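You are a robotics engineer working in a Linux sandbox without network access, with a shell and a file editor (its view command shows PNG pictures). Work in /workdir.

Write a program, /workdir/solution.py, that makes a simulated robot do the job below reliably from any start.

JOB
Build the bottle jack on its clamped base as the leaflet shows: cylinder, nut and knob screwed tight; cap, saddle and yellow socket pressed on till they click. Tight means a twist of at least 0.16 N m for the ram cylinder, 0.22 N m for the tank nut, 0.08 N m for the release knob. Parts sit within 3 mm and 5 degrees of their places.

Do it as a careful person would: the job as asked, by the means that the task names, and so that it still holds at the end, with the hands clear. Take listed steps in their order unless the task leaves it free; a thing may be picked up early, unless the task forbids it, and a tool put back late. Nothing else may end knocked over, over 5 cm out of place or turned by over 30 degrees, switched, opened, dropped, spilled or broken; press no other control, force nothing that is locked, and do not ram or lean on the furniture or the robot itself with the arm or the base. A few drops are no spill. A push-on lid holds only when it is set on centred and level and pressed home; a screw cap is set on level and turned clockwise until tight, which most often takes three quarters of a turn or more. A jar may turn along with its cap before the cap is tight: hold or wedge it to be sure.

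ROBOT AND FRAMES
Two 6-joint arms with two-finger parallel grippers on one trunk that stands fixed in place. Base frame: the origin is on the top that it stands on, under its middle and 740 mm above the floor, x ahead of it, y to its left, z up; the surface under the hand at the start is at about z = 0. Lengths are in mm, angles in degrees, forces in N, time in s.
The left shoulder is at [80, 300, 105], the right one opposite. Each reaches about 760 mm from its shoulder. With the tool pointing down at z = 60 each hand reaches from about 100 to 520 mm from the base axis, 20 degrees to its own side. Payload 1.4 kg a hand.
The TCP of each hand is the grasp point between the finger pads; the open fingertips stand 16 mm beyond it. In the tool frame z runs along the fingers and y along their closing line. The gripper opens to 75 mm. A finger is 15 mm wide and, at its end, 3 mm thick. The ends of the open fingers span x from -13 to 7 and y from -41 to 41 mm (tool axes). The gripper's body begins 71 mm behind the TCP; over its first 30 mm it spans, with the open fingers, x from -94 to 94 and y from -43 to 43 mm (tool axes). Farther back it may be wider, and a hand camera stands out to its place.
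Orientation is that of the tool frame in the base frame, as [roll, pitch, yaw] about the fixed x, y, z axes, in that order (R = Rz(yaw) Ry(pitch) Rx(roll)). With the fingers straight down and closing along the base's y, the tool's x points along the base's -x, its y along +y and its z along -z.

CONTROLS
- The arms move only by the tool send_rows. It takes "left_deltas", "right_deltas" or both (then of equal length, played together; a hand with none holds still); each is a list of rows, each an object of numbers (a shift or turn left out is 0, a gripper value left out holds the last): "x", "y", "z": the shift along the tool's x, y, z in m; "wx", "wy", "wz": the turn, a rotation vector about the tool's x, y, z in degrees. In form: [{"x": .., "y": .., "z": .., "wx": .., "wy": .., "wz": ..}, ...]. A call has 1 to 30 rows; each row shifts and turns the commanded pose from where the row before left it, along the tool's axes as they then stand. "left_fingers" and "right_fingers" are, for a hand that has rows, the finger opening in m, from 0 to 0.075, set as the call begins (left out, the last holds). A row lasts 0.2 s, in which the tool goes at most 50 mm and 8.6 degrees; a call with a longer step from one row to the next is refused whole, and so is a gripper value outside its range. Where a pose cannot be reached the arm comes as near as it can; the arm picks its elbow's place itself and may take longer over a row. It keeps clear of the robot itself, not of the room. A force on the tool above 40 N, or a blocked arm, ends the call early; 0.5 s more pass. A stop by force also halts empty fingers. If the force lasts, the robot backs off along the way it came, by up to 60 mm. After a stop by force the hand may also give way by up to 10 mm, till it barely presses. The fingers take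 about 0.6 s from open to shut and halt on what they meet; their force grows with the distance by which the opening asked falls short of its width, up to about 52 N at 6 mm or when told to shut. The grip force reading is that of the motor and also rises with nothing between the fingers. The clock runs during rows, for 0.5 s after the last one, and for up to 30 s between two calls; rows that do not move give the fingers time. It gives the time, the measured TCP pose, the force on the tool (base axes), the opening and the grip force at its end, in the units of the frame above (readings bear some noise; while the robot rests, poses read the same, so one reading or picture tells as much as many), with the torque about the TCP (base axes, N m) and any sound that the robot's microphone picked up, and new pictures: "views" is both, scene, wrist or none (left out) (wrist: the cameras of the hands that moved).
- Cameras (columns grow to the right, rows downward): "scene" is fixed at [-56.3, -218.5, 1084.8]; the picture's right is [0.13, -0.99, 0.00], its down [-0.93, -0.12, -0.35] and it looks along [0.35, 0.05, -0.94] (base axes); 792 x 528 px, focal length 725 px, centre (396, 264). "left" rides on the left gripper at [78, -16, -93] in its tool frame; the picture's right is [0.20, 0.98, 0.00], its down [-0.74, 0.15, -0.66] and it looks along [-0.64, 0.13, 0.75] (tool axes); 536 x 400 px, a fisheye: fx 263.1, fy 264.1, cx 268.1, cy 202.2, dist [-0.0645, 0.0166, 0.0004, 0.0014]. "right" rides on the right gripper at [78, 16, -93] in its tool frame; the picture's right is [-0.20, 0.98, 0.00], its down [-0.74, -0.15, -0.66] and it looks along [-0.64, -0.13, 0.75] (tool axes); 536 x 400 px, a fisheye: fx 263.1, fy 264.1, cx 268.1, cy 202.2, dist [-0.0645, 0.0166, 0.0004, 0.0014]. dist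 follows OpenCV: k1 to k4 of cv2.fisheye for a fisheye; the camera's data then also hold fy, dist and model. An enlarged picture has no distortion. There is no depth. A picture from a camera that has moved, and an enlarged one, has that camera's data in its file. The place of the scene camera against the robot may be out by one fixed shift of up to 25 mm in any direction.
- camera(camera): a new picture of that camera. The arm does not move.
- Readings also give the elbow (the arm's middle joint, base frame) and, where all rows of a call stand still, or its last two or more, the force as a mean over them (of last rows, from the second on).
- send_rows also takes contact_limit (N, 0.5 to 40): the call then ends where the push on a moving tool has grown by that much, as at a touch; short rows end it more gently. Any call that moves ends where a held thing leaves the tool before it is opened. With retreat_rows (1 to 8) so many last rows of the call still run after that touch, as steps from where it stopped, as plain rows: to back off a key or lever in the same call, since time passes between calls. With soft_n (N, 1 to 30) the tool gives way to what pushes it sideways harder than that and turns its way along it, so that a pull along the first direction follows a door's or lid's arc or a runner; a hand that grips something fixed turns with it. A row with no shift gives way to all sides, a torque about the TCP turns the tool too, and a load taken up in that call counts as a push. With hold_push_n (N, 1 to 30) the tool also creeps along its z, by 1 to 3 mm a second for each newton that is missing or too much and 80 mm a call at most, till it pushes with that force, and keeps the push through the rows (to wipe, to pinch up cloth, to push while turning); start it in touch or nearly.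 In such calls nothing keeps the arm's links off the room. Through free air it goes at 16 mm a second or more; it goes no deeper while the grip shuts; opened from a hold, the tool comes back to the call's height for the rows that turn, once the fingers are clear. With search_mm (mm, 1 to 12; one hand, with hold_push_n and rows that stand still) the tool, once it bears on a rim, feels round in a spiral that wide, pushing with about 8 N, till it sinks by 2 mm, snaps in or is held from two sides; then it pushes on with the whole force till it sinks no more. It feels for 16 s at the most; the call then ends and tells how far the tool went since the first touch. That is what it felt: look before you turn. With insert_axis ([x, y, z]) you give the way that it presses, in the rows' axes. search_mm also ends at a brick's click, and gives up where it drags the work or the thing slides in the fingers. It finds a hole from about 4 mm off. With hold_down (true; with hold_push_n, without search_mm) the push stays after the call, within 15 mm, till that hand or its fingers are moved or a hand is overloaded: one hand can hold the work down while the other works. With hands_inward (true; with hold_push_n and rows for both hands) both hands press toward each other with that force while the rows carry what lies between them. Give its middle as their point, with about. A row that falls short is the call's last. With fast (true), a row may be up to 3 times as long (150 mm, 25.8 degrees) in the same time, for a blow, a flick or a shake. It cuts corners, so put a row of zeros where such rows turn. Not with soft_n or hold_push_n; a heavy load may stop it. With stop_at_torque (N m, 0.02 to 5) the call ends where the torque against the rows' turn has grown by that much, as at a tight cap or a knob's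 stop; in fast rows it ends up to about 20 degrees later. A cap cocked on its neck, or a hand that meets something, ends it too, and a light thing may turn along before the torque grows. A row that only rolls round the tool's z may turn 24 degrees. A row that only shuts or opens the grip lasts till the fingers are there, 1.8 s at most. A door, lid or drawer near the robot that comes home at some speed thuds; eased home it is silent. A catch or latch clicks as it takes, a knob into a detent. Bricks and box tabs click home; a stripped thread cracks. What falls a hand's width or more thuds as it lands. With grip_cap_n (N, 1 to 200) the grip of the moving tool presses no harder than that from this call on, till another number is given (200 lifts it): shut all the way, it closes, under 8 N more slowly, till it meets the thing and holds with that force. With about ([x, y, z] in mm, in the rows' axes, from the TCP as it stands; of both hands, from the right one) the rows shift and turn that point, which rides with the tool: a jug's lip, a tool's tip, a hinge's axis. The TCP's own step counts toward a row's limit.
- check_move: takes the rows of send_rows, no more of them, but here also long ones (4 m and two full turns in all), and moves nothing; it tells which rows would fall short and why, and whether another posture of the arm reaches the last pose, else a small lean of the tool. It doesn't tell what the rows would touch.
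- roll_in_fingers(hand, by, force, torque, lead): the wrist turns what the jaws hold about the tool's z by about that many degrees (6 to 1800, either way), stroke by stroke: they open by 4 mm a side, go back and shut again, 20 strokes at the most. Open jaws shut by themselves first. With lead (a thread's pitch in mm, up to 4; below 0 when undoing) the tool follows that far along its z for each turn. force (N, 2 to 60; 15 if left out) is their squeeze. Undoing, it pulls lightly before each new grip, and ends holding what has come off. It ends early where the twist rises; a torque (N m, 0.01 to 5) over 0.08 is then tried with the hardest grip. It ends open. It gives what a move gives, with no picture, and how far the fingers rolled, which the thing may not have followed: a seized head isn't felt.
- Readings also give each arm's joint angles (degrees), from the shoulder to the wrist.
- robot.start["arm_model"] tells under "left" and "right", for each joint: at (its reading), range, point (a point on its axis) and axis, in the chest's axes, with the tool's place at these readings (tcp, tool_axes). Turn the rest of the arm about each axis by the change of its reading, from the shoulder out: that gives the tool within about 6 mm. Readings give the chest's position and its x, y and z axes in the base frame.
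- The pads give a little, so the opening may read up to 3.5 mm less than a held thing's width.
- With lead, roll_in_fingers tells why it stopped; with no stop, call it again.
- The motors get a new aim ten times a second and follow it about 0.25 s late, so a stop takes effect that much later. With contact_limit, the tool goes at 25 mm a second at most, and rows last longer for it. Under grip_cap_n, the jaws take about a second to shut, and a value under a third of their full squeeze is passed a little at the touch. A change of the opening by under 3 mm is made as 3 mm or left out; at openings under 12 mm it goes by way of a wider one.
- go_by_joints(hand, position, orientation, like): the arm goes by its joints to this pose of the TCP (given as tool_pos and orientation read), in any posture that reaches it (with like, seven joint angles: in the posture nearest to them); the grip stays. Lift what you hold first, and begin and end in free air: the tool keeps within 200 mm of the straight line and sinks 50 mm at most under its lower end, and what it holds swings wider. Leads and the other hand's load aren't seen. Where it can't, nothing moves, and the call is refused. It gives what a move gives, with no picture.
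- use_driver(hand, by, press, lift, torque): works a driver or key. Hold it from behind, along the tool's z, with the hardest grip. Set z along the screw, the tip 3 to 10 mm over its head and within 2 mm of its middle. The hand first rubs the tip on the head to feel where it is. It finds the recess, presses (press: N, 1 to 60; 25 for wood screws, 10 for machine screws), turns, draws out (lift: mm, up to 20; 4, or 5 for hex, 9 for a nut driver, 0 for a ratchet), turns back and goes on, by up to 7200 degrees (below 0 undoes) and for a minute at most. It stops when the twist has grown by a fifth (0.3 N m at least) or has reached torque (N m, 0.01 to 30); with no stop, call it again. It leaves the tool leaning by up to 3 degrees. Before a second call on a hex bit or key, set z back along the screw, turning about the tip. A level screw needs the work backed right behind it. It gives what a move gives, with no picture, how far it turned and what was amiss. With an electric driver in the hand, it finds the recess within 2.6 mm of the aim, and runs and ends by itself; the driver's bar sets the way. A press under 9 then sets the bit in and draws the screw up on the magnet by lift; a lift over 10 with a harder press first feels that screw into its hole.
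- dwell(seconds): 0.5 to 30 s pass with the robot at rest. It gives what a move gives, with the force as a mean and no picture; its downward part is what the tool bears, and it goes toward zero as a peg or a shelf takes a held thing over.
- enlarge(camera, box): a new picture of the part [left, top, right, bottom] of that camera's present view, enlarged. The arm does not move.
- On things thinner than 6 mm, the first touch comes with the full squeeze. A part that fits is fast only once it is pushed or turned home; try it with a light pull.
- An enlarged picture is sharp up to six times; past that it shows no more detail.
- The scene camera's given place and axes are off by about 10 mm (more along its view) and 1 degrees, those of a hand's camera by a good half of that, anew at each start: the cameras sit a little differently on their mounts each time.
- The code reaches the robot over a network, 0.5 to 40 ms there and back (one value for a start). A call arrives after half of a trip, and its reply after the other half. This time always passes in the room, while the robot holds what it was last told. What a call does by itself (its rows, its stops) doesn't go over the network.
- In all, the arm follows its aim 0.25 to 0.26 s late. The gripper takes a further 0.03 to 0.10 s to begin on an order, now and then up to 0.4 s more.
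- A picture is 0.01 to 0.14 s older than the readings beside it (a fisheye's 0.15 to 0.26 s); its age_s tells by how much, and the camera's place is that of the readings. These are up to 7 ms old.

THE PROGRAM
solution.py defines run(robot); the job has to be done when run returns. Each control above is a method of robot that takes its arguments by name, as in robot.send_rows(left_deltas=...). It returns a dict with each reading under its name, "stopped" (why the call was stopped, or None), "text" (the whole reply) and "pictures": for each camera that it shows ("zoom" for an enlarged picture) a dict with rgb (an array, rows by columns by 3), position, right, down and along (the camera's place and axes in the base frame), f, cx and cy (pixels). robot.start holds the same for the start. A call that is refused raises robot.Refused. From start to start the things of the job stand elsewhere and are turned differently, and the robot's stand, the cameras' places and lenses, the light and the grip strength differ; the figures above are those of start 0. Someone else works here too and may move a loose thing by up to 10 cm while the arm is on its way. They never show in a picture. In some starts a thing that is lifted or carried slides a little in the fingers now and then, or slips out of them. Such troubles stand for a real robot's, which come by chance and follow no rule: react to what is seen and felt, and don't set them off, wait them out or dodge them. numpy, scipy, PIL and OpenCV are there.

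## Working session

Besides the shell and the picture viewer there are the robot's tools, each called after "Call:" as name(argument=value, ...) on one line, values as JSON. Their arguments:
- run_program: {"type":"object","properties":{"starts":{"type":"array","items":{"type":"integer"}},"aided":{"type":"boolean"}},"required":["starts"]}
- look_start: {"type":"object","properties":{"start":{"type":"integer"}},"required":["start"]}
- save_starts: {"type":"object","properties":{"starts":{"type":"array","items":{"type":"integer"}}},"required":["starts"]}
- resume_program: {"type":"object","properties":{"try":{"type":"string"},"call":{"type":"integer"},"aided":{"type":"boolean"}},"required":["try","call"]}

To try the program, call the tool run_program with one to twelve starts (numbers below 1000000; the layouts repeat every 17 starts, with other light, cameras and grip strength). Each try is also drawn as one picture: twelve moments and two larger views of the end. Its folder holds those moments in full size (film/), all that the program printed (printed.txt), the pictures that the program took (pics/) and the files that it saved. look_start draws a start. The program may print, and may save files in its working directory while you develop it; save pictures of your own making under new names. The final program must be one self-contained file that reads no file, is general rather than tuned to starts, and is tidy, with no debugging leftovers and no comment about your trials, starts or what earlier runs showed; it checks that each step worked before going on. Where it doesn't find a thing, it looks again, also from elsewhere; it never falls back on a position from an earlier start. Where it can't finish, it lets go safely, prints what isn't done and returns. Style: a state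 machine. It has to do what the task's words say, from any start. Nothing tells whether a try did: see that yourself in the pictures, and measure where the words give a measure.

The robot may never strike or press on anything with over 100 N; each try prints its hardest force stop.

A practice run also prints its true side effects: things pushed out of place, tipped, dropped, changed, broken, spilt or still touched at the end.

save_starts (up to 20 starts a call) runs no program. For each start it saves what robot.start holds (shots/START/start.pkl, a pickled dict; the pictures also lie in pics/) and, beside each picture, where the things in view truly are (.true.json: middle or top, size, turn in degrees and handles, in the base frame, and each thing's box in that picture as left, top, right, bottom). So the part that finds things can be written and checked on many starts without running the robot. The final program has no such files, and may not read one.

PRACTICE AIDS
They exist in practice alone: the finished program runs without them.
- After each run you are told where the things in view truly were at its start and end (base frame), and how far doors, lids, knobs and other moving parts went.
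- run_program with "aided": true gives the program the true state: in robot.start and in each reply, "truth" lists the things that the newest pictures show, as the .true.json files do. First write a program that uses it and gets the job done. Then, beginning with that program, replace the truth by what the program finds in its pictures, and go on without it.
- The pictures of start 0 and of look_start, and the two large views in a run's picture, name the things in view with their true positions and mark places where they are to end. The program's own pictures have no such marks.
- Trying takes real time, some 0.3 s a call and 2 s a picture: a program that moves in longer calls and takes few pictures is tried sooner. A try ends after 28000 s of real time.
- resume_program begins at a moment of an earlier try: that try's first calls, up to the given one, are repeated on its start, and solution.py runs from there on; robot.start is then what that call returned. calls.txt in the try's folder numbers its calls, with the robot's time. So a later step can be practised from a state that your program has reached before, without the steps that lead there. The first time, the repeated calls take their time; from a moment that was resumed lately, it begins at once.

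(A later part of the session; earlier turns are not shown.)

Call:
run_program(starts=[166,167,168,169,170,171,172,173,174,175,176,177])

```text
start 166: the program ran to its end; ended at 1542 s after 971 calls; force stops 0; side effects: none; picture: runs/035_start166/film.png
truly, at the start (base frame, mm): tank seal middle [227.0, -352.0, 14.0], turned -60.0 degrees; jack ram middle [304.0, 145.0, 77.0], turned -85.0 degrees; oil tank middle [91.0, 55.0, 50.0], turned 160.0 degrees; pump plunger middle [246.0, 140.0, 36.0], turned -85.0 degrees; overload valve cap middle [213.0, 1.0, 8.0], turned 83.0 degrees; release knob middle [234.0, -215.0, 17.0], turned 53.0 degrees; ram cylinder middle [294.0, 333.0, 56.0], turned 96.0 degrees; tank nut middle [565.0, 202.0, 12.0], turned -168.0 degrees; jack saddle middle [428.0, 16.0, 8.0], turned 66.0 degrees; handle socket middle [248.0, -470.0, 16.0], turned 71.0 degrees; valve stand middle [380.0, -250.0, 11.0], turned -90.0 degrees; leaflet middle [592.0, -312.0, 133.0], turned -94.0 degrees; tube rack middle [311.0, 146.0, 13.0], turned -85.0 degrees; seal rest middle [227.0, -352.0, 6.0], turned -60.0 degrees
truly, at the end (base frame, mm): tank seal middle [323.0, -14.0, 20.0], turned 30.0 degrees; jack ram middle [324.0, -14.0, 89.0], turned -107.0 degrees; oil tank middle [325.0, -14.0, 72.0], turned 132.0 degrees; pump plunger middle [322.0, -106.0, 54.0], turned -120.0 degrees; overload valve cap middle [358.0, -64.0, 32.0], turned 56.0 degrees; release knob middle [284.0, -64.0, 39.0], turned 55.0 degrees; ram cylinder middle [324.0, -14.0, 74.0], turned 67.0 degrees; tank nut middle [324.0, -14.0, 133.0], turned 175.0 degrees; jack saddle middle [324.0, -14.0, 160.0], turned 53.0 degrees; handle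 socket middle [329.0, -106.0, 90.0], turned -90.0 degrees; seal rest middle [227.0, -352.0, 6.0], turned -60.0 degrees
take: the tank is not where it was
The jack is built.

start 167: the program ran to its end; ended at 1580 s after 971 calls; force stops 0; side effects: none; picture: runs/035_start167/film.png
truly, at the start (base frame, mm): tank seal middle [325.0, -295.0, 14.0], turned -103.0 degrees; jack ram middle [350.0, 281.0, 77.0], turned -111.0 degrees; oil tank middle [378.0, 454.0, 50.0], turned -98.0 degrees; pump plunger middle [296.0, 302.0, 36.0], turned -111.0 degrees; overload valve cap middle [130.0, -206.0, 8.0], turned 63.0 degrees; release knob middle [228.0, -187.0, 17.0], turned 80.0 degrees; ram cylinder middle [430.0, 51.0, 56.0], turned 111.0 degrees; tank nut middle [194.0, 117.0, 12.0], turned 155.0 degrees; jack saddle middle [401.0, -239.0, 8.0], turned 0.0 degrees; handle socket middle [433.0, -39.0, 16.0], turned 176.0 degrees; tube rack middle [357.0, 278.0, 13.0], turned -111.0 degrees; seal rest middle [325.0, -295.0, 6.0], turned -103.0 degrees; valve stand middle [380.0, -150.0, 11.0], turned -90.0 degrees; leaflet middle [614.0, -211.0, 133.0], turned -89.0 degrees
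truly, at the end (base frame, mm): tank seal middle [324.0, 86.0, 20.0], turned -45.0 degrees; jack ram middle [324.0, 86.0, 89.0], turned -152.0 degrees; oil tank middle [325.0, 86.0, 72.0], turned -161.0 degrees; pump plunger middle [322.0, -6.0, 54.0], turned -150.0 degrees; overload valve cap middle [358.0, 36.0, 32.0], turned 168.0 degrees; release knob middle [284.0, 36.0, 39.0], turned 63.0 degrees; ram cylinder middle [324.0, 86.0, 74.0], turned 124.0 degrees; tank nut middle [324.0, 86.0, 133.0], turned 162.0 degrees; jack saddle middle [324.0, 86.0, 160.0], turned 45.0 degrees; handle socket middle [329.0, -5.0, 90.0], turned -90.0 degrees; seal rest middle [325.0, -295.0, 6.0], turned -103.0 degrees; tube rack middle [356.0, 278.0, 13.0], turned -112.0 degrees
The jack is built.

start 168: the program ran to its end; ended at 1501 s after 938 calls; force stops 0; side effects: none; picture: runs/035_start168/film.png
truly, at the start (base frame, mm): tank seal middle [330.0, -296.0, 14.0], turned -102.0 degrees; jack ram middle [425.0, 219.0, 77.0], turned -76.0 degrees; oil tank middle [413.0, 422.0, 50.0], turned -31.0 degrees; pump plunger middle [368.0, 205.0, 36.0], turned -76.0 degrees; overload valve cap middle [361.0, -106.0, 8.0], turned -43.0 degrees; release knob middle [450.0, -106.0, 17.0], turned 6.0 degrees; ram cylinder middle [482.0, -50.0, 56.0], turned -94.0 degrees; tank nut middle [158.0, 332.0, 12.0], turned 29.0 degrees; jack saddle middle [170.0, -154.0, 8.0], turned -97.0 degrees; handle socket middle [245.0, 91.0, 16.0], turned 172.0 degrees; tube rack middle [432.0, 220.0, 13.0], turned -76.0 degrees; seal rest middle [330.0, -296.0, 6.0], turned -102.0 degrees; valve stand middle [430.0, -200.0, 11.0], turned -90.0 degrees;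 leaflet middle [616.0, -364.0, 133.0], turned -89.0 degrees
truly, at the end (base frame, mm): tank seal middle [374.0, 35.0, 20.0], turned -60.0 degrees; jack ram middle [374.0, 36.0, 89.0], turned -106.0 degrees; oil tank middle [375.0, 36.0, 72.0], turned -90.0 degrees; pump plunger middle [372.0, -56.0, 54.0], turned -105.0 degrees; overload valve cap middle [408.0, -14.0, 32.0], turned 78.0 degrees; release knob middle [334.0, -14.0, 39.0], turned 141.0 degrees; ram cylinder middle [374.0, 36.0, 74.0], turned -32.0 degrees; tank nut middle [374.0, 36.0, 133.0], turned 70.0 degrees; jack saddle middle [374.0, 36.0, 160.0], turned -67.0 degrees; handle socket middle [379.0, -56.0, 90.0], turned -90.0 degrees; seal rest middle [330.0, -296.0, 6.0], turned -102.0 degrees
The jack is built.

start 169: the program ran to its end; ended at 1443 s after 921 calls; force stops 0; side effects: none; picture: runs/035_start169/film.png
truly, at the start (base frame, mm): tank seal middle [336.0, -587.0, 14.0], turned -104.0 degrees; jack ram middle [464.0, -117.0, 77.0], turned -68.0 degrees; oil tank middle [132.0, -1.0, 50.0], turned -28.0 degrees; pump plunger middle [411.0, -139.0, 36.0], turned -68.0 degrees; overload valve cap middle [227.0, -358.0, 8.0], turned 155.0 degrees; release knob middle [477.0, -268.0, 17.0], turned -67.0 degrees; ram cylinder middle [174.0, -209.0, 56.0], turned 60.0 degrees; tank nut middle [230.0, -288.0, 12.0], turned 93.0 degrees; jack saddle middle [258.0, -482.0, 8.0], turned -162.0 degrees; handle socket middle [557.0, -295.0, 16.0], turned 52.0 degrees; tube rack middle [471.0, -114.0, 13.0], turned -68.0 degrees; valve stand middle [430.0, -500.0, 11.0], turned -90.0 degrees; seal rest middle [336.0, -587.0, 6.0], turned -104.0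 degrees; leaflet middle [588.0, -573.0, 133.0], turned -93.0 degrees
truly, at the end (base frame, mm): tank seal middle [374.0, -264.0, 20.0], turned 0.0 degrees; oil tank middle [375.0, -264.0, 72.0], turned -105.0 degrees; pump plunger middle [372.0, -356.0, 54.0], turned -105.0 degrees; overload valve cap middle [408.0, -314.0, 32.0], turned -86.0 degrees; handle socket middle [379.0, -356.0, 90.0], turned -90.0 degrees; seal rest middle [336.0, -587.0, 6.0], turned -104.0 degrees; valve stand middle [430.0, -500.0, 11.0], turned -90.0 degrees
The jack is built.

start 170: the program ran to its end; ended at 1240 s after 818 calls; force stops 0; side effects: none; picture: runs/035_start170/film.png
truly, at the start (base frame, mm): tank seal middle [282.0, -246.0, 14.0], turned -81.0 degrees; jack ram middle [345.0, 170.0, 77.0], turned -59.0 degrees; oil tank middle [410.0, 345.0, 50.0], turned -23.0 degrees; pump plunger middle [295.0, 140.0, 36.0], turned -59.0 degrees; overload valve cap middle [285.0, -39.0, 8.0], turned 4.0 degrees; release knob middle [260.0, -119.0, 17.0], turned 131.0 degrees; ram cylinder middle [442.0, -23.0, 56.0], turned 68.0 degrees; tank nut middle [113.0, 35.0, 12.0], turned -74.0 degrees; jack saddle middle [210.0, -67.0, 8.0], turned 104.0 degrees; handle socket middle [484.0, 89.0, 16.0], turned -169.0 degrees; valve stand middle [430.0, -200.0, 11.0], turned -90.0 degrees; tube rack middle [351.0, 174.0, 13.0], turned -59.0 degrees; seal rest middle [282.0, -246.0, 6.0], turned -81.0 degrees; leaflet middle [599.0, -386.0, 133.0], turned -84.0 degrees
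truly, at the end (base frame, mm): tank seal middle [282.0, -246.0, 14.0], turned -81.0 degrees; jack ram middle [345.0, 170.0, 77.0], turned -59.0 degrees; oil tank middle [410.0, 345.0, 50.0], turned -23.0 degrees; pump plunger middle [295.0, 140.0, 36.0], turned -59.0 degrees; overload valve cap middle [285.0, -39.0, 8.0], turned 4.0 degrees; release knob middle [260.0, -119.0, 17.0], turned 131.0 degrees; ram cylinder middle [442.0, -23.0, 56.0], turned 68.0 degrees; tank nut middle [113.0, 35.0, 12.0], turned -74.0 degrees; jack saddle middle [210.0, -67.0, 8.0], turned 104.0 degrees; handle socket middle [484.0, 89.0, 16.0], turned -169.0 degrees; seal rest middle [282.0, -246.0, 6.0], turned -81.0 degrees
calibrate: the right hand's camera does not see the jack's base
calibrate: the right hand's camera does not see the jack's base
calibrate: the right hand's camera does not see the jack's base
calibrate: the right hand's camera does not see the jack's base
calibrate: the right hand's camera does not see the jack's base
calibrate: the right hand's camera does not see the jack's base
calibrate: the right hand's camera does not see the jack's base
calibrate: the right hand's camera does not see the jack's base
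calibrate: the right hand's camera does not see the jack's base
calibrate: the right hand's camera does not see the jack's base
calibrate: the right hand's camera does not see the jack's base
calibrate: the right hand's camera does not see the jack's base
Not done: knob, cap, seal, cylinder, ram, tank, nut, saddle, plunger, socket

start 171: the program ran to its end; ended at 1486 s after 953 calls; force stops 0; side effects: none; picture: runs/035_start171/film.png
truly, at the start (base frame, mm): tank seal middle [230.0, 37.0, 14.0], turned -122.0 degrees; jack ram middle [705.0, 211.0, 77.0], turned -139.0 degrees; oil tank middle [490.0, 21.0, 50.0], turned 25.0 degrees; pump plunger middle [667.0, 255.0, 36.0], turned -139.0 degrees; overload valve cap middle [220.0, -17.0, 8.0], turned -124.0 degrees; release knob middle [342.0, 276.0, 17.0], turned -96.0 degrees; ram cylinder middle [477.0, 397.0, 56.0], turned 12.0 degrees; tank nut middle [456.0, 270.0, 12.0], turned -17.0 degrees; jack saddle middle [129.0, 61.0, 8.0], turned -152.0 degrees; handle socket middle [370.0, 372.0, 16.0], turned -13.0 degrees; leaflet middle [457.0, -236.0, 133.0], turned -136.0 degrees; valve stand middle [375.0, -21.0, 11.0], turned -135.0 degrees; seal rest middle [230.0, 37.0, 6.0], turned -122.0 degrees; tube rack middle [709.0, 206.0, 13.0], turned -139.0 degrees
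truly, at the end (base frame, mm): tank seal middle [503.0, 186.0, 20.0], turned 30.0 degrees; jack ram middle [502.0, 185.0, 89.0], turned -135.0 degrees; oil tank middle [502.0, 185.0, 72.0], turned 41.0 degrees; pump plunger middle [436.0, 121.0, 54.0], turned -165.0 degrees; overload valve cap middle [491.0, 126.0, 32.0], turned 74.0 degrees; release knob middle [438.0, 178.0, 39.0], turned -109.0 degrees; ram cylinder middle [502.0, 185.0, 74.0], turned 28.0 degrees; tank nut middle [502.0, 185.0, 133.0], turned 10.0 degrees; jack saddle middle [502.0, 185.0, 160.0], turned -60.0 degrees; handle socket middle [440.0, 117.0, 90.0], turned -135.0 degrees
The jack is built.

start 172: the program ran to its end; ended at 1563 s after 966 calls; force stops 0; side effects: none; picture: runs/035_start172/film.png
truly, at the start (base frame, mm): tank seal middle [327.0, -514.0, 14.0], turned -126.0 degrees; jack ram middle [404.0, -8.0, 77.0], turned -83.0 degrees; oil tank middle [140.0, -20.0, 50.0], turned -29.0 degrees; pump plunger middle [347.0, -15.0, 36.0], turned -83.0 degrees; overload valve cap middle [273.0, -151.0, 8.0], turned -21.0 degrees; release knob middle [233.0, -250.0, 17.0], turned 106.0 degrees; ram cylinder middle [409.0, 101.0, 56.0], turned 14.0 degrees; tank nut middle [331.0, 147.0, 12.0], turned 109.0 degrees; jack saddle middle [120.0, -479.0, 8.0], turned 13.0 degrees; handle socket middle [304.0, -382.0, 16.0], turned 128.0 degrees; valve stand middle [430.0, -400.0, 11.0], turned -90.0 degrees; leaflet middle [591.0, -453.0, 133.0], turned -93.0 degrees; seal rest middle [327.0, -514.0, 6.0], turned -126.0 degrees; tube rack middle [411.0, -7.0, 13.0], turned -83.0 degrees
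truly, at the end (base frame, mm): tank seal middle [374.0, -163.0, 20.0], turned 0.0 degrees; jack ram middle [374.0, -164.0, 89.0], turned -90.0 degrees; oil tank middle [375.0, -164.0, 72.0], turned -76.0 degrees; pump plunger middle [372.0, -256.0, 54.0], turned -120.0 degrees; release knob middle [334.0, -214.0, 39.0], turned 90.0 degrees; ram cylinder middle [374.0, -164.0, 74.0], turned 15.0 degrees; tank nut middle [374.0, -164.0, 133.0], turned 129.0 degrees; jack saddle middle [374.0, -164.0, 160.0], turned 164.0 degrees; handle socket middle [380.0, -256.0, 90.0], turned -91.0 degrees; seal rest middle [327.0, -514.0, 6.0], turned -126.0 degrees; valve stand middle [430.0, -400.0, 11.0], turned -90.0 degrees
take: stopped in row 6 (right hand): the held thing left the tool; the commanded pose is now the measured one
carry: stopped in row 6 (right hand): the held thing left the tool; the commanded pose is now the measured one
The jack is built.

start 173: the program ran to its end; ended at 2073 s after 1199 calls; force stops 0; side effects: none; picture: runs/035_start173/film.png
truly, at the start (base frame, mm): tank seal middle [209.0, -428.0, 14.0], turned -124.0 degrees; jack ram middle [387.0, 88.0, 77.0], turned -91.0 degrees; oil tank middle [301.0, 1.0, 50.0], turned 170.0 degrees; pump plunger middle [329.0, 89.0, 36.0], turned -91.0 degrees; overload valve cap middle [257.0, -355.0, 8.0], turned 101.0 degrees; release knob middle [354.0, -286.0, 17.0], turned 87.0 degrees; ram cylinder middle [277.0, -180.0, 56.0], turned -13.0 degrees; tank nut middle [625.0, 129.0, 12.0], turned 20.0 degrees; jack saddle middle [492.0, -68.0, 8.0], turned -70.0 degrees; handle socket middle [220.0, -274.0, 16.0], turned -16.0 degrees; valve stand middle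 [430.0, -300.0, 11.0], turned -90.0 degrees; tube rack middle [394.0, 87.0, 13.0], turned -91.0 degrees; leaflet middle [614.0, -405.0, 133.0], turned -85.0 degrees; seal rest middle [209.0, -428.0, 6.0], turned -124.0 degrees
truly, at the end (base frame, mm): tank seal middle [375.0, -64.0, 20.0], turned 30.0 degrees; jack ram middle [374.0, -64.0, 89.0], turned -105.0 degrees; oil tank middle [374.0, -64.0, 72.0], turned 172.0 degrees; pump plunger middle [329.0, 88.0, 36.0], turned -91.0 degrees; jack saddle middle [374.0, -64.0, 160.0], turned -69.0 degrees; handle socket middle [220.0, -274.0, 16.0], turned -16.0 degrees; seal rest middle [209.0, -428.0, 6.0], turned -124.0 degrees
seek: the plunger is not to be seen
seek: the plunger is not to be seen
seek: the plunger is not to be seen
seek: the plunger is not to be seen
Not done: plunger, socket

start 174: the program ran to its end; ended at 1556 s after 947 calls; force stops 0; side effects: none; picture: runs/035_start174/film.png
truly, at the start (base frame, mm): tank seal middle [169.0, -168.0, 14.0], turned -93.0 degrees; jack ram middle [399.0, 313.0, 77.0], turned -91.0 degrees; oil tank middle [161.0, 176.0, 50.0], turned -74.0 degrees; pump plunger middle [341.0, 314.0, 36.0], turned -91.0 degrees; overload valve cap middle [476.0, 182.0, 8.0], turned 10.0 degrees; release knob middle [519.0, -110.0, 17.0], turned 119.0 degrees; ram cylinder middle [169.0, 437.0, 56.0], turned 34.0 degrees; tank nut middle [244.0, 327.0, 12.0], turned 95.0 degrees; jack saddle middle [264.0, -317.0, 8.0], turned 95.0 degrees; handle socket middle [305.0, -93.0, 16.0], turned 53.0 degrees; tube rack middle [406.0, 313.0, 13.0], turned -91.0 degrees; valve stand middle [430.0, -100.0, 11.0], turned -90.0 degrees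; leaflet middle [659.0, -187.0, 133.0], turned -88.0 degrees; seal rest middle [169.0, -168.0, 6.0], turned -93.0 degrees
truly, at the end (base frame, mm): jack ram middle [374.0, 136.0, 89.0], turned -120.0 degrees; pump plunger middle [372.0, 44.0, 54.0], turned -135.0 degrees; overload valve cap middle [408.0, 86.0, 32.0], turned 56.0 degrees; release knob middle [334.0, 86.0, 39.0], turned -167.0 degrees; ram cylinder middle [374.0, 136.0, 74.0], turned 32.0 degrees; tank nut middle [374.0, 136.0, 133.0], turned 25.0 degrees; jack saddle middle [374.0, 136.0, 160.0], turned 169.0 degrees; handle socket middle [379.0, 44.0, 90.0], turned -90.0 degrees; tube rack middle [406.0, 313.0, 13.0], turned -91.0 degrees; seal rest middle [169.0, -168.0, 6.0], turned -93.0 degrees
carry: stopped in row 7 (left hand): the held thing left the tool; the commanded pose is now the measured one
The jack is built.

start 175: the program ran to its end; ended at 1498 s after 931 calls; force stops 0; side effects: none; picture: runs/035_start175/film.png
truly, at the start (base frame, mm): tank seal middle [364.0, -352.0, 14.0], turned -59.0 degrees; jack ram middle [353.0, 250.0, 77.0], turned -119.0 degrees; oil tank middle [297.0, 393.0, 50.0], turned -1.0 degrees; pump plunger middle [303.0, 278.0, 36.0], turned -119.0 degrees; overload valve cap middle [443.0, -42.0, 8.0], turned -165.0 degrees; release knob middle [520.0, -167.0, 17.0], turned -141.0 degrees; ram cylinder middle [332.0, -125.0, 56.0], turned 90.0 degrees; tank nut middle [248.0, 67.0, 12.0], turned 152.0 degrees; jack saddle middle [266.0, -14.0, 8.0], turned 71.0 degrees; handle socket middle [157.0, -188.0, 16.0], turned 109.0 degrees; tube rack middle [359.0, 246.0, 13.0], turned -119.0 degrees; seal rest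 middle [364.0, -352.0, 6.0], turned -59.0 degrees; valve stand middle [430.0, -200.0, 11.0], turned -90.0 degrees; leaflet middle [661.0, -202.0, 133.0], turned -92.0 degrees
truly, at the end (base frame, mm): tank seal middle [374.0, 36.0, 20.0], turned 105.0 degrees; jack ram middle [374.0, 36.0, 89.0], turned -165.0 degrees; oil tank middle [374.0, 36.0, 72.0], turned -75.0 degrees; pump plunger middle [372.0, -56.0, 54.0], turned -165.0 degrees; overload valve cap middle [408.0, -14.0, 32.0], turned -75.0 degrees; release knob middle [334.0, -14.0, 39.0], turned -158.0 degrees; tank nut middle [374.0, 36.0, 133.0], turned -171.0 degrees; jack saddle middle [374.0, 36.0, 160.0], turned 104.0 degrees; handle socket middle [380.0, -56.0, 90.0], turned -90.0 degrees; seal rest middle [364.0, -352.0, 6.0], turned -59.0 degrees; tube rack middle [359.0, 246.0, 13.0], turned -119.0 degrees
The jack is built.

start 176: the program ran to its end; ended at 1509 s after 960 calls; force stops 0; side effects: none; picture: runs/035_start176/film.png
truly, at the start (base frame, mm): tank seal middle [278.0, -222.0, 14.0], turned -68.0 degrees; jack ram middle [283.0, 209.0, 77.0], turned -90.0 degrees; oil tank middle [481.0, 207.0, 50.0], turned 62.0 degrees; pump plunger middle [225.0, 209.0, 36.0], turned -90.0 degrees; overload valve cap middle [326.0, -237.0, 11.0], turned 71.0 degrees; release knob middle [272.0, -57.0, 17.0], turned 75.0 degrees; ram cylinder middle [310.0, 372.0, 56.0], turned 106.0 degrees; tank nut middle [535.0, 337.0, 12.0], turned 135.0 degrees; jack saddle middle [512.0, 99.0, 8.0], turned 45.0 degrees; handle socket middle [174.0, 4.0, 16.0], turned -172.0 degrees; tube rack middle [290.0, 209.0, 13.0], turned -90.0 degrees; seal rest middle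 [278.0, -222.0, 6.0], turned -68.0 degrees; valve stand middle [430.0, -150.0, 11.0], turned -90.0 degrees; leaflet middle [599.0, -186.0, 133.0], turned -95.0 degrees
truly, at the end (base frame, mm): tank seal middle [375.0, 86.0, 20.0], turned 15.0 degrees; jack ram middle [374.0, 86.0, 89.0], turned -105.0 degrees; oil tank middle [375.0, 86.0, 72.0], turned 45.0 degrees; overload valve cap middle [408.0, 36.0, 32.0], turned 143.0 degrees; release knob middle [334.0, 36.0, 39.0], turned 75.0 degrees; ram cylinder middle [374.0, 86.0, 74.0], turned 76.0 degrees; tank nut middle [374.0, 86.0, 133.0], turned 101.0 degrees; jack saddle middle [374.0, 86.0, 160.0], turned 59.0 degrees; handle socket middle [379.0, -6.0, 90.0], turned -90.0 degrees; seal rest middle [278.0, -222.0, 6.0], turned -68.0 degrees; tube rack middle [289.0, 209.0, 13.0], turned -90.0 degrees
take: the nut is not where it was
The jack is built.

start 177: the program ran to its end; ended at 1613 s after 997 calls; force stops 0; side effects: none; picture: runs/035_start177/film.png
truly, at the start (base frame, mm): tank seal middle [248.0, -266.0, 14.0], turned -71.0 degrees; jack ram middle [398.0, 215.0, 77.0], turned -106.0 degrees; oil tank middle [264.0, 346.0, 50.0], turned -97.0 degrees; pump plunger middle [342.0, 231.0, 36.0], turned -106.0 degrees; overload valve cap middle [138.0, -107.0, 8.0], turned 178.0 degrees; release knob middle [140.0, -55.0, 17.0], turned 75.0 degrees; ram cylinder middle [445.0, 31.0, 56.0], turned -154.0 degrees; tank nut middle [210.0, 183.0, 12.0], turned -89.0 degrees; jack saddle middle [305.0, -145.0, 8.0], turned -178.0 degrees; handle socket middle [20.0, -138.0, 16.0], turned -17.0 degrees; tube rack middle [405.0, 213.0, 13.0], turned -106.0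 degrees; leaflet middle [534.0, -219.0, 133.0], turned -91.0 degrees; valve stand middle [380.0, -150.0, 11.0], turned -90.0 degrees; seal rest middle [248.0, -266.0, 6.0], turned -71.0 degrees
truly, at the end (base frame, mm): jack ram middle [324.0, 86.0, 89.0], turned -135.0 degrees; oil tank middle [324.0, 85.0, 72.0], turned 151.0 degrees; pump plunger middle [322.0, -6.0, 54.0], turned -135.0 degrees; overload valve cap middle [358.0, 36.0, 32.0], turned -138.0 degrees; ram cylinder middle [324.0, 86.0, 74.0], turned -138.0 degrees; handle socket middle [328.0, -6.0, 90.0], turned -90.0 degrees; seal rest middle [248.0, -266.0, 6.0], turned -71.0 degrees
carry: the plunger does not go onto its seat
The jack is built.
```

```bash
cd /workdir; w/lg 035_start170 0 80 | grep -v ' > ' | cut -c1-150
```

```text
0 STATE wake None
4 STATE find_jack None
5 wide scene
6 examine scene jack [363.97 55.27 21.91] [(0.83, 0.69, 0.88, 0), (0.3, 0.54, 0.9, 1), (0.21, 0.69, 0.96, 1), (0.3, 0.43, 0.88, 0), (0.2, 0.57, 0.98, 
6 found jack [371.03 54.22 0.] -89.85
7 jack scene 0.84 0.82 [-0.01 -0.06 -1.58 -0.12 -0.09 -0.02]
7 STATE calibrate None
10 fingers left 24.8 0.81 [-0.25 0.88 -4.64 -0.41 0.4 0.24]
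11 jack left 0.76 0.98 [-19.19 -16.01 -3.91 -0.55 -1.36 -2.77]
15 fingers left 75.0 0.94 [-0.08 0.44 -1.04 -0.27 0.01 0.19]
16 jack left 0.77 1.0 [2.26 -0.37 -0.61 0.17 0.69 -0.05]
19 jack left 0.73 1.0 [1.16 1.13 -0.39 -0.25 0.1 0.]
21 jack left 0.66 1.0 [-0.27 0.41 0.6 -0.19 0.01 0.15]
23 jack left 0.74 1.0 [-4.33 -1.87 -0.09 0.2 -0.74 -0.22]
27 fingers right 25.2 0.58 [-5.05 3.15 -8.68 -0.83 -5.84 1.1]
28 jack right 0.77 0.91 [22.96 -8.91 -5.24 0.39 6.02 -3.74]
32 fingers right 75.0 0.46 [0.72 0.08 -6.6 -2.06 0.61 -0.45]
33 jack right 0.14 0.99 [3.53 -2.05 -0.18 0.04 0.48 0.23]
36 fingers right 75.0 0.23 [0.08 -0.03 -2.56 -0.08 -0.28 0.04]
37 jack right 0.13 0.99 [0.24 5.85 5.95 -1.14 -0.09 -0.11]
40 fingers right 75.0 0.27 [0.81 0.17 -4.34 -0.28 1.67 -0.33]
41 jack right 0.16 1.0 [7.09 -12.91 -1.16 1.27 1.19 -0.39]
44 fingers right 75.0 0.34 [0.73 0.09 -6.11 -1.82 0.5 -0.38]
45 jack right 0.13 0.98 [-11.54 10.52 -0.48 -1.34 -2.38 0.67]
48 fingers right 75.0 0.37 [0.85 -0.07 -4.84 -1.39 1.78 -0.62]
49 jack right 0.14 1.0 [-0.64 -3.89 -2.88 -0.01 -0.79 0.22]
52 fingers right 75.0 0.32 [0.82 0.15 -4.53 -0.31 1.99 -0.51]
53 jack right 0.15 0.99 [15.64 -8.76 4.01 0.44 2.2 -0.19]
56 fingers right 75.0 0.3 [0.74 0.03 -4.85 -0.68 1.82 -0.4]
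57 jack right 0.13 0.98 [-7.11 8.55 -2.05 -0.23 -0.74 0.09]
60 fingers right 75.0 0.3 [0.81 0.15 -4.5 -0.33 1.72 -0.43]
61 jack right 0.12 1.0 [0.41 -0.37 1.19 -0.14 0.12 -0.08]
64 fingers right 75.0 0.23 [0.81 0.13 -4.14 0. 1.46 -0.28]
65 jack right 0.13 1.0 [0.24 0.5 -0.08 -0.08 -0.02 0.09]
68 fingers right 75.0 0.34 [0.85 0.12 -4.6 -0.47 1.8 -0.48]
69 jack right 0.14 0.98 [3.32 7.21 3.47 -1.31 0.03 0.71]
72 fingers right 75.0 0.27 [0.8 0.17 -4.28 -0.23 1.8 -0.34]
73 jack right 0.13 0.98 [-5.24 7.68 3.18 -1.15 -0.77 0.08]
73 SETBACK calibrate the right hand's camera does not see the jack's base
73 STATE recover None
74 STATE calibrate None
78 fingers left 25.4 0.87 [0.03 -0.14 0.44 -0.05 0.09 -0.]
79 jack left 0.73 1.0 [1.37 -0.79 -0.17 0.17 0.18 0.14]
```

```bash
cd /workdir; w/lg 035_start173 | grep -E "plunger|rack" | grep -v STATE | sed 's/np.float64//g; s/np.int64//g' | cut -c1-190 | head -50
```

```text
52 examine scene rack [391.75 96.54 -0.85] [(0.59, 0.75, 0.9, 0), (0.4, 0.71, 0.93, 0)]
52 found rack [390.89 97.05 0.] 90.62
55 sight scene plunger 0.13 -0.01 0.53 [-0.81 -0.14 -0.09 -0.04 0.02 0.] 0.23
65 sight right plunger 0.16 -0.01 0.53 [1.27 -0.02 0.16 0.03 0.01 -0.02] 0.25
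66 examine right plunger [347.84 -271.12 5.64] [(0.25, 0.4, 0.43, 90), (0.2, 0.41, 0.62, 90), (0.2, 0.07, 0.81, 90), (0.16, 0.1, 0.93, 90)]
72 examine right plunger [300.14 45.31 0.84] [(0.25, 0.39, 1.0, 0), (0.24, 0.21, 0.55, 90), (0.19, 0.36, 0.97, 90), (0.23, 0.23, 0.68, 90), (0.15, 0.31, 0.84, 90)]
80 examine left plunger [313.16 -142.87 -0.22] [(0.21, 0.52, 1.0, 0), (0.23, 0.36, 0.92, 90), (0.16, 0.34, 0.86, 90)]
81 examine left plunger [511.99 -252.42 6.67] [(0.26, 0.37, 1.0, 90), (0.21, 0.41, 0.94, 90)]
84 examine left plunger [303.33 -168.54 6.23] [(0.23, 0.4, 0.81, 90), (0.27, 0.2, 0.36, 90), (0.21, 0.39, 0.91, 90), (0.18, -0.06, 0.31, 90)]
85 examine left plunger [333.94 75.92 6.79] [(0.4, 0.19, 0.11, 90), (0.16, 0.11, 0.66, 90), (0.12, 0.14, 0.11, 90), (0.14, 0.02, 0.54, 90), (0.15, -0.01, 0.23, 90)]
88 sight left plunger 0.14 -0.03 0.54 [0.78 1.61 -0.34 0.01 0.09 0.02] 0.3
89 examine left plunger [395.39 139.33 5.91] [(0.26, 0.51, 0.95, 90), (0.15, 0.49, 0.86, 90), (0.15, 0.48, 1.0, 90)]
93 sight right plunger 0.15 0.03 0.52 [0.8 -0.29 0.06 0.01 0.01 -0.03] 0.29
94 examine right plunger [226.53 -307.12 6.33] [(0.37, 0.23, 0.52, 90), (0.27, 0.21, 0.47, 90), (0.24, -0.08, 1.0, 0)]
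95 examine right plunger [400.57 -303.28 5.79] [(0.2, 0.46, 0.58, 90), (0.21, 0.43, 0.66, 90), (0.2, 0.09, 0.9, 90), (0.16, -0.01, 0.85, 90)]
98 examine right plunger [6.57 64.25 6.49] [(0.17, 0.44, 0.91, 90), (0.18, 0.41, 1.0, 90), (0.16, 0.44, 0.9, 90), (0.14, 0.4, 0.97, 90), (0.18, 0.18, 0.98, 90)]
99 examine right plunger [104.32 314.18 5.28] [(0.19, 0.57, 1.0, 90), (0.2, 0.56, 1.0, 90), (0.17, 0.41, 0.78, 0)]
108 examine right plunger [228.45 -301.85 5.84] [(0.31, 0.23, 0.58, 90), (0.25, 0.04, 0.53, 90)]
112 sight left plunger 0.17 0.1 0.54 [6.55 6.62 -0.96 0.06 0. 0.12] 0.44
113 examine left plunger [456.1 139.97 5.95] [(0.22, 0.51, 0.92, 90), (0.19, 0.51, 0.92, 90)]
116 sight left plunger 0.18 -0.02 0.58 [-0.04 -0.41 0.03 -0.05 -0.03 -0.02] 0.25
117 examine left plunger [268.08 -167.9 6.5] [(0.29, 0.2, 0.46, 90), (0.24, 0.41, 0.84, 0), (0.21, 0.33, 0.89, 90), (0.21, 0.26, 0.84, 90), (0.17, 0.26, 0.77, 90)]
119 examine scene plunger [308.91 -112.21 5.89] [(0.23, 0.38, 0.87, 90), (0.22, 0.34, 0.85, 90), (0.17, 0.27, 0.56, 90), (0.18, 0.03, 1.0, 90)]
120 examine scene plunger [392.31 -790.76 4.69] [(0.3, 0.38, 1.0, 90), (0.26, 0.38, 1.0, 90)]
897 SNAPSHOT plunger 897
900 sight scene plunger 0.12 -0.02 0.53 [0.75 0.02 0.06 0.01 0. -0.01] 0.16
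901 examine scene plunger [355.88 -214.05 5.87] [(0.29, 0.24, 0.71, 90), (0.2, 0.44, 1.0, 0), (0.29, 0.08, 0.3, 90), (0.27, 0.22, 0.72, 90), (0.16, 0.12, 0.72, 90)]
902 examine scene plunger [214.1 -570.19 5.88] [(0.17, 0.54, 0.87, 90), (0.21, 0.48, 0.87, 90), (0.21, 0.38, 0.73, 90)]
906 sight right plunger 0.21 0.04 0.58 [-0.38 -4. -0.27 -0.01 0.02 -0.1] 0.4
907 examine right plunger [410.81 -301.45 6.4] [(0.31, -0.23, 0.91, 90), (0.2, -0.1, 0.78, 90)]
910 sight right plunger 0.15 -0.01 0.54 [-2.56 -0.89 -0.38 -0.03 0.02 0.] 0.22
911 examine right plunger [461.46 125.73 5.63] [(0.71, -0.21, 0.28, 90), (0.16, 0.4, 0.79, 0), (0.18, 0.47, 0.75, 90)]
912 examine right plunger [403.98 125.11 6.09] [(0.68, -0.21, 0.28, 90), (0.2, 0.49, 0.62, 90), (0.25, -0.04, 0.66, 0), (0.15, 0.07, 0.34, 90), (0.18, 0.11, 0.66, 90)]
916 examine left plunger [363.2 1.96 6.92] [(0.21, 0.22, 0.53, 90), (0.2, 0.28, 0.75, 90), (0.18, 0.31, 0.88, 90), (0.18, 0.27, 0.75, 90), (0.24, 0.01, 0.64, 90)]
917 examine left plunger [4.77 -70.41 -0.37] [(0.26, 0.31, 0.4, 0), (0.23, 0.36, 0.75, 90), (0.26, 0.42, 0.67, 90), (0.16, 0.18, 0.62, 90), (0.17, -0.02, 0.12, 90)]
921 sight right plunger 0.14 0.01 0.51 [-1.13 -0.99 -0.42 -0.02 0.03 -0.01] 0.27
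922 examine right plunger [371.1 -193.86 5.63] [(0.19, 0.2, 0.6, 90), (0.18, 0.19, 0.45, 90), (0.22, 0.3, 0.66, 90), (0.21, 0.2, 0.78, 90), (0.17, 0.14, 0.65, 90)]
925 sight right plunger 0.21 0.13 0.58 [-8.51 -6.11 -0.45 -0.04 0.04 -0.07] 0.8
926 examine right plunger [106.08 303.33 5.82] [(0.22, 0.58, 1.0, 90), (0.2, 0.59, 1.0, 90)]
928 examine right plunger [105.99 310.2 6.07] [(0.21, 0.53, 1.0, 90), (0.2, 0.52, 1.0, 90)]
928 locate plunger right [(0.32, [106.0, 303.0, 6.0], 90), (0.32, [106.0, 310.0, 6.0], 90), (0.31, [112.0, 370.0, 6.0], 90)]
930 locate plunger right [(0.39, [106.0, 303.0, 6.0], 90), (0.38, [106.0, 310.0, 6.0], 90), (0.38, [112.0, 370.0, 6.0], 90)]
932 examine right plunger [107.03 310.88 5.18] [(0.18, 0.6, 1.0, 90), (0.19, 0.56, 1.0, 90)]
932 locate plunger right [(0.37, [106.0, 303.0, 6.0], 90), (0.37, [107.0, 311.0, 5.0], 90), (0.36, [112.0, 370.0, 6.0], 90), (0.11, [128.0, 355.0, 24.0], 100)]
934 examine right plunger [103.9 303.33 5.93] [(0.22, 0.62, 1.0, 90), (0.2, 0.62, 1.0, 90)]
934 locate plunger right [(0.37, [110.0, 363.0, 6.0], 90), (0.37, [106.0, 303.0, 6.0], 90), (0.36, [112.0, 370.0, 6.0], 90), (0.36, [107.0, 311.0, 5.0], 90)]
944 sight right plunger 0.14 -0.0 0.52 [-1.04 -2.45 -0.49 0. 0.12 -0.06] 0.29
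945 examine right plunger [366.85 -253.15 -0.21] [(0.19, 0.22, 0.74, 0)]
946 examine right plunger [322.8 139.39 4.94] [(0.52, 0.32, 0.32, 90), (0.43, 0.32, 0.5, 90)]
949 examine left plunger [298.36 134.91 5.83] [(0.22, 0.53, 0.95, 90), (0.15, 0.39, 0.89, 90)]
```

```bash
cd /workdir; cat src/f_rig.py; grep -h " fingers [lr]" runs/02[4-9]*/log.txt runs/03*/log.txt | grep -v SETBACK | awk '{print $5, ($4<50?"25":"75")}' | awk '{b=int($1*20)/20; c[b" "$2]++} END{for(k in c)print k,c[k]}' | sort | tr '\n' ';'
```

```text
# ---------------------------------------------------------------------------
# Self-calibration: where the hands and cameras truly are, given the readings
# ---------------------------------------------------------------------------

LINK_MASSES = ((1, 1.47, 0.5), (2, 0.98, 0.5), (3, 0.47, 0.7), (4, 0.40, 0.8))
HAND_MASS = 0.7
FIRST_JOINT_PLAY = 0.11
JOINT_SCATTER = np.array([0.06, 0.035, 0.035, 0.05, 0.05, 0.05])


def gravity_torques(points, axes, tool, load):
    weights = [(k, mass, points[k] + (points[k + 1] - points[k]) * share) for k, mass, share in LINK_MASSES]
    weights += [(5, HAND_MASS, apply(tool, (-40, 0, -85))), (5, load, tool[:3, 3])]
    torques = np.zeros(6)
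    for k, mass, place in weights:
        arm = place - points[:k + 1]
        torques[:k + 1] += 9.81e-3 * mass * (arm[:, 0] * axes[:k + 1, 1] - arm[:, 1] * axes[:k + 1, 0])
    return torques


def turn_columns(points, axes, at):
    """The twist at a point for one degree about each of these axes."""
    return np.vstack([np.radians(np.cross(axes, at - points)).T, axes.T])


def twist_columns(R, origin, at):
    """The twist at a point for a unit twist along the axes R through an origin."""
    return np.hstack([np.vstack([R, np.zeros((3, 3))]), turn_columns(origin, R.T, at)])


def both(R):
    return np.kron(np.eye(2), R[:3, :3])


class Stance:
    """What is known of an arm at one moment, as read."""

    def __init__(self, hand, q, play=0.0, load=0.0):
        self.hand, self.q, self.play = hand, q, play
        self.torques = gravity_torques(*chain(hand, q), load)


class Rig:
    """Least-squares estimate of the jack's place and of the errors of arms and cameras.

    Each arm has joint offsets, a foot twist, joint flex and a camera twist, six numbers each.
    """

    FIRST = {"scene": 3, "left": 9, "right": 33}

    def __init__(self, mounts):
        self.mounts = mounts
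        arm_mean = np.r_[0, 0.4, 0.4, 0, 0, 0, 0, 0, -1.5, 0, -1.0, 0, 0, 0.036, 0.03, 0.25, 0.8, 2.0, np.zeros(6)]
        arm_sigma = np.r_[1.5, 0.7, 0.8, 2.5, 1.2, 3.5, 1, 1.2, 1.5, 0.3, 0.5, 0.1,
                          0.01, 0.008, 0.025, 0.08, 0.15, 0.6, 5, 5, 5, 0.5, 0.5, 0.5]
        self.mean = np.r_[350, 0, -90, np.zeros(6), arm_mean, arm_mean]
        self.sigma = np.r_[1000, 1000, 200, 18, 18, 18, 1, 1, 1, arm_sigma, arm_sigma]
        self.x, self.cov, self.sightings = self.mean.copy(), np.diag(self.sigma ** 2), []

    def errors(self, hand):
        return self.x[self.FIRST[hand]:][:24].reshape(4, 6)

    def jack(self):
        return pose((self.x[0], self.x[1], 0), rot(EZ * self.x[2]))

    def foot(self, hand):
        return twisted(pose(ARM_FOOT[hand]), self.errors(hand)[1]) @ pose(-ARM_FOOT[hand])

    def mount(self, hand):
        return twisted(self.mounts[hand], self.errors(hand)[3])

    def scene(self):
        return twisted(self.mounts["scene"], self.x[3:9])

    def true_joints(self, stance):
        offsets, _, flex, _ = self.errors(stance.hand)
        return stance.q + offsets + flex * stance.torques + np.r_[stance.play, np.zeros(5)]

    def tool(self, stance):
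        return self.foot(stance.hand) @ forward(stance.hand, self.true_joints(stance))

    def camera(self, stance):
        return self.scene() if stance is None else self.tool(stance) @ self.mount(stance.hand)

    def joints(self, hand, T):
        """Joint readings that bring the tool to about these true poses."""
        return joints_for(hand, inv(self.foot(hand)) @ T) - self.errors(hand)[0]

    def reading_for(self, hand, T, play, load):
        """The pose that the arm reads when its tool truly is at T."""
        wanted = joints_for(hand, inv(self.foot(hand)) @ T)
        q = wanted - self.errors(hand)[0]
        return forward(hand, q + wanted - self.true_joints(Stance(hand, q, play, load)))

    def camera_columns(self, stance, at):
        """How the estimate moves a point that rides with a camera, and that point's scatter."""
        J = np.zeros((6, len(self.x)))
        if stance is None:
            J[:, 3:9] = twist_columns(np.eye(3), self.scene()[:3, 3], at)
            return J, spreads(0.1, 0.1, 0.1, 0.02, 0.02, 0.02)
        points, axes, tool = chain(stance.hand, self.true_joints(stance))
        foot = self.foot(stance.hand)
        joints = turn_columns(apply(foot, points), axes @ foot[:3, :3].T, at)
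        tool = foot @ tool
        J[:, self.FIRST[stance.hand]:][:, :24] = np.hstack([
            joints, twist_columns(np.eye(3), ARM_FOOT[stance.hand], at), joints * stance.torques,
            twist_columns(tool[:3, :3], (tool @ self.mount(stance.hand))[:3, 3], at)])
        return J, (joints * JOINT_SCATTER ** 2) @ joints.T + spreads(0.12, 0.12, 0.12, 0.03, 0.03, 0.03)

    def expect_jack(self, stance):
        """The jack in a camera's frame, its dependence on the estimate, and its scatter."""
        jack, to_camera = self.jack(), inv(self.camera(stance))
        J, scatter = self.camera_columns(stance, jack[:3, 3])
        J[[0, 1, 5], [0, 1, 2]] = -1
        return to_camera @ jack, -both(to_camera) @ J, both(to_camera) @ scatter @ both(to_camera).T

    def expect_fingers(self, stance):
        """The tool in its own camera's frame, likewise."""
        mount, J = self.mount(stance.hand), np.zeros((6, len(self.x)))
        J[:, self.FIRST[stance.hand] + 18:][:, :6] = -both(inv(mount)) @ twist_columns(np.eye(3), mount[:3, 3], np.zeros(3))
        return inv(mount), J, spreads(0.1, 0.1, 0.3, 0.3, 0.3, 0.1)

    def expect_thing(self, stance, T):
        """A thing at T in a camera's frame, and the doubt that the camera's own place adds."""
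        to_camera = inv(self.camera(stance))
        J, scatter = self.camera_columns(stance, T[:3, 3])
        return to_camera @ T, both(to_camera) @ (J @ self.cov @ J.T + scatter) @ both(to_camera).T

    def prior(self, expect, stance):
        T, J, scatter = expect(stance)
        return T, 2 * (J @ self.cov @ J.T + scatter)

    def learn(self, expect, stance, fit):
        self.sightings.append({"expect": expect, "stance": stance, "fit": (fit.T, fit.info, fit.pull), "x": None})
        for _ in range(5):
            H, g = np.diag(self.sigma ** -2.0), self.mean / self.sigma ** 2
            for s in self.sightings:
                if s["x"] is None or np.abs(s["x"] - self.x).max() > 0.4:
                    (T, J, scatter), (seen, info, pull) = s["expect"](s["stance"]), s["fit"]
                    soften = np.linalg.inv(np.eye(6) + info @ scatter)
                    s.update(x=self.x, H=J.T @ soften @ info @ J,
                             g=J.T @ soften @ (info @ (twist_between(T, seen) + J @ self.x) + pull))
                H, g = H + s["H"], g + s["g"]
            before, self.cov = self.x, np.linalg.inv(H)
            self.x = self.cov @ g
            if np.abs(before - self.x).max() < 0.4:
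                break


0.1 75 2;0.15 75 20;0.2 75 9;0.25 25 1;0.25 75 23;0.3 25 2;0.3 75 24;0.35 25 1;0.35 75 40;0.4 25 5;0.4 75 16;0.45 25 1;0.45 75 1;0.5 25 5;0.5 75 1;0.55 25 12;0.55 75 2;0.6 25 6;0.75 25 3;0.8 25 27;0.8 75 5;0.85 25 77;0.85 75 33;0.9 25 63;0.9 75 125;0.95 75 9;
```

```bash
cd /workdir; for d in runs/02[4-9]_* runs/03*; do grep " fingers [lr]" $d/log.txt | grep -v SETBACK | head -6 | awk -v d=$(basename $d) '{l[NR]=$0; s[NR]=$5} END{for(i=1;i<=NR;i++) if(s[i]<0.75){print d, l[i], " -> ", l[i+1]}}' | sed -E 's/\|[0-9]+\|[0-9]+\]//g; s/fingers//g' | tr -s ' '; done | cut -c1-170
```

```text
024_start100 [14 left 24.7 0.59 [ 7.6 4.75 13.52 -1.58 4.87 -1.49] -> [18 left 75.1 0.43 [-0.18 -1.59 -3.56 -1.43 0.65 0.43]
024_start100 [18 left 75.1 0.43 [-0.18 -1.59 -3.56 -1.43 0.65 0.43] -> [22 left 75.1 0.43 [ 0.28 -2.31 -3.01 -2.21 0.63 -0.02]
024_start100 [22 left 75.1 0.43 [ 0.28 -2.31 -3.01 -2.21 0.63 -0.02] -> [26 left 75.1 0.56 [ 0.45 -2.34 -2.52 -2.28 0.81 -0.04]
024_start100 [26 left 75.1 0.56 [ 0.45 -2.34 -2.52 -2.28 0.81 -0.04] -> [33 right 25.4 0.9 [-7.88 0.25 -0.66 -0.12 -0.46 -0.3 ]
026_start111 [27 right 24.9 0.58 [-3.9 2.27 3.98 -2.02 -3.25 0.04] -> [31 right 75.0 0.92 [-0.58 1.61 0.79 1.07 1.01 0.38]
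026_start116 [11 left 24.8 0.52 [-3.62 5.5 2.96 -0.57 -1.53 0.51] -> [16 left 24.8 0.89 [-3. 6.92 -0.6 -0.38 0.47 0.19]
029_start129 [10 left 25.5 0.55 [ 2.11 5.92 -8.81 -1.46 0.03 -0.86] -> [15 left 25.5 0.92 [ 3.16 3.95 0.94 -0.56 -0.01 -0.19]
030_start206 [27 right 25.3 0.64 [ 4.22 -3.77 -11.95 1.46 0.49 0.21] -> [32 right 75.0 0.88 [ 0.13 -0.2 -0.94 -0.98 -0.53 -0.33]
031_start124 [14 left 25.1 0.5 [-0.19 -2.52 -6.49 -1.1 2.66 -0.77] -> [20 left 25.1 0.85 [-0.17 -4.11 -3.58 0.54 0.07 -0.09]
031_start131 [24 left 25.2 0.38 [-5.2 1.32 15.48 0.62 -1.63 0.07] -> [28 left 25.2 0.44 [-6.76 4.49 10.9 0.13 -1.09 0.35]
031_start131 [28 left 25.2 0.44 [-6.76 4.49 10.9 0.13 -1.09 0.35] -> [32 left 25.2 0.86 [-2.12 -0.78 3.65 -0.48 0.22 -0.27]
032_start142 [35 right 24.8 0.42 [-4.74 -3.33 7.33 -1.08 -4.96 1.01] -> [41 right 24.8 0.9 [-4.51 -1.24 -1.85 -0.26 -0.22 0.21]
032_start147 [10 left 24.5 0.33 [-4.06 3.05 2.9 0.83 -2.3 -0.43] -> [15 left 24.5 0.88 [-2.34 7.43 -3.26 -0.39 0.54 -0.82]
032_start150 [27 right 24.8 0.3 [ 2.65 0.33 11.29 1.42 2.56 -0.41] -> [32 right 24.8 0.27 [ 4.16 2.98 11.93 2.05 2.55 -0.3 ]
032_start150 [32 right 24.8 0.27 [ 4.16 2.98 11.93 2.05 2.55 -0.3 ] -> [37 right 24.8 0.8 [ 0.16 -1.79 -0.82 -0.49 -0.31 -0.14]
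034_start156 [14 left 25.2 0.49 [ 5.78 6.74 -8.41 -1.62 0.79 -0.57] -> [18 left 25.2 0.9 [ 1.39 5.35 2.77 -0.74 0.27 0.03]
034_start160 [10 left 24.6 0.55 [ 6.16 2.06 6.13 -1.9 5.96 -1.1 ] -> [14 left 24.6 0.91 [ 6.24 1.84 -4.99 -0.04 0.68 -0.11]
034_start162 [10 left 24.5 0.4 [ 1.79 -3.3 12.45 0.61 0.47 0.98] -> [15 left 24.5 0.9 [ 4.58 -3.5 -7.29 -0.17 0.33 -0.08]
034_start162 [29 right 24.5 0.54 [ 1. 6.16 4.08 -3.77 -2.95 -0.51] -> [33 right 24.5 0.84 [-2.09 8.55 0.93 -0.71 -0.15 -0.13]
034_start164 [28 right 24.9 0.43 [-1.81 -3.83 17.79 0.23 -0.53 -0.91] -> [33 right 24.9 0.5 [-4.2 0.17 -2.47 -1.42 -5.01 0.88]
034_start164 [33 right 24.9 0.5 [-4.2 0.17 -2.47 -1.42 -5.01 0.88] -> [37 right 24.9 0.88 [-2.46 2.8 -4.49 -0.34 0.38 -0.19]
035_start167 [30 right 24.6 0.57 [-7.2 5.58 -2.17 -1.51 -4.93 1.42] -> [35 right 74.8 0.43 [ 0.53 -0.15 -3.99 -0.54 0.48 -0.38]
035_start167 [35 right 74.8 0.43 [ 0.53 -0.15 -3.99 -0.54 0.48 -0.38] -> [40 right 74.8 0.38 [ 0.04 -1.4 -5.07 -1.26 -0.38 -0.1 ]
035_start167 [40 right 74.8 0.38 [ 0.04 -1.4 -5.07 -1.26 -0.38 -0.1 ] -> [44 right 74.8 0.52 [-0.04 -1.72 -4.34 -1.82 -0.6 -0.27]
035_start167 [44 right 74.8 0.52 [-0.04 -1.72 -4.34 -1.82 -0.6 -0.27] -> 
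035_start169 [13 left 25.0 0.44 [ 1.82 -0.59 -7.16 0. 2.99 -1.28] -> [19 left 25.0 0.91 [-0.81 -0.3 -1.23 -0.42 0.2 -0.11]
035_start170 [27 right 25.2 0.58 [-5.05 3.15 -8.68 -0.83 -5.84 1.1 ] -> [32 right 75.0 0.46 [ 0.72 0.08 -6.6 -2.06 0.61 -0.45]
035_start170 [32 right 75.0 0.46 [ 0.72 0.08 -6.6 -2.06 0.61 -0.45] -> [36 right 75.0 0.23 [ 0.08 -0.03 -2.56 -0.08 -0.28 0.04]
035_start170 [36 right 75.0 0.23 [ 0.08 -0.03 -2.56 -0.08 -0.28 0.04] -> [40 right 75.0 0.27 [ 0.81 0.17 -4.34 -0.28 1.67 -0.33]
035_start170 [40 right 75.0 0.27 [ 0.81 0.17 -4.34 -0.28 1.67 -0.33] -> 
```

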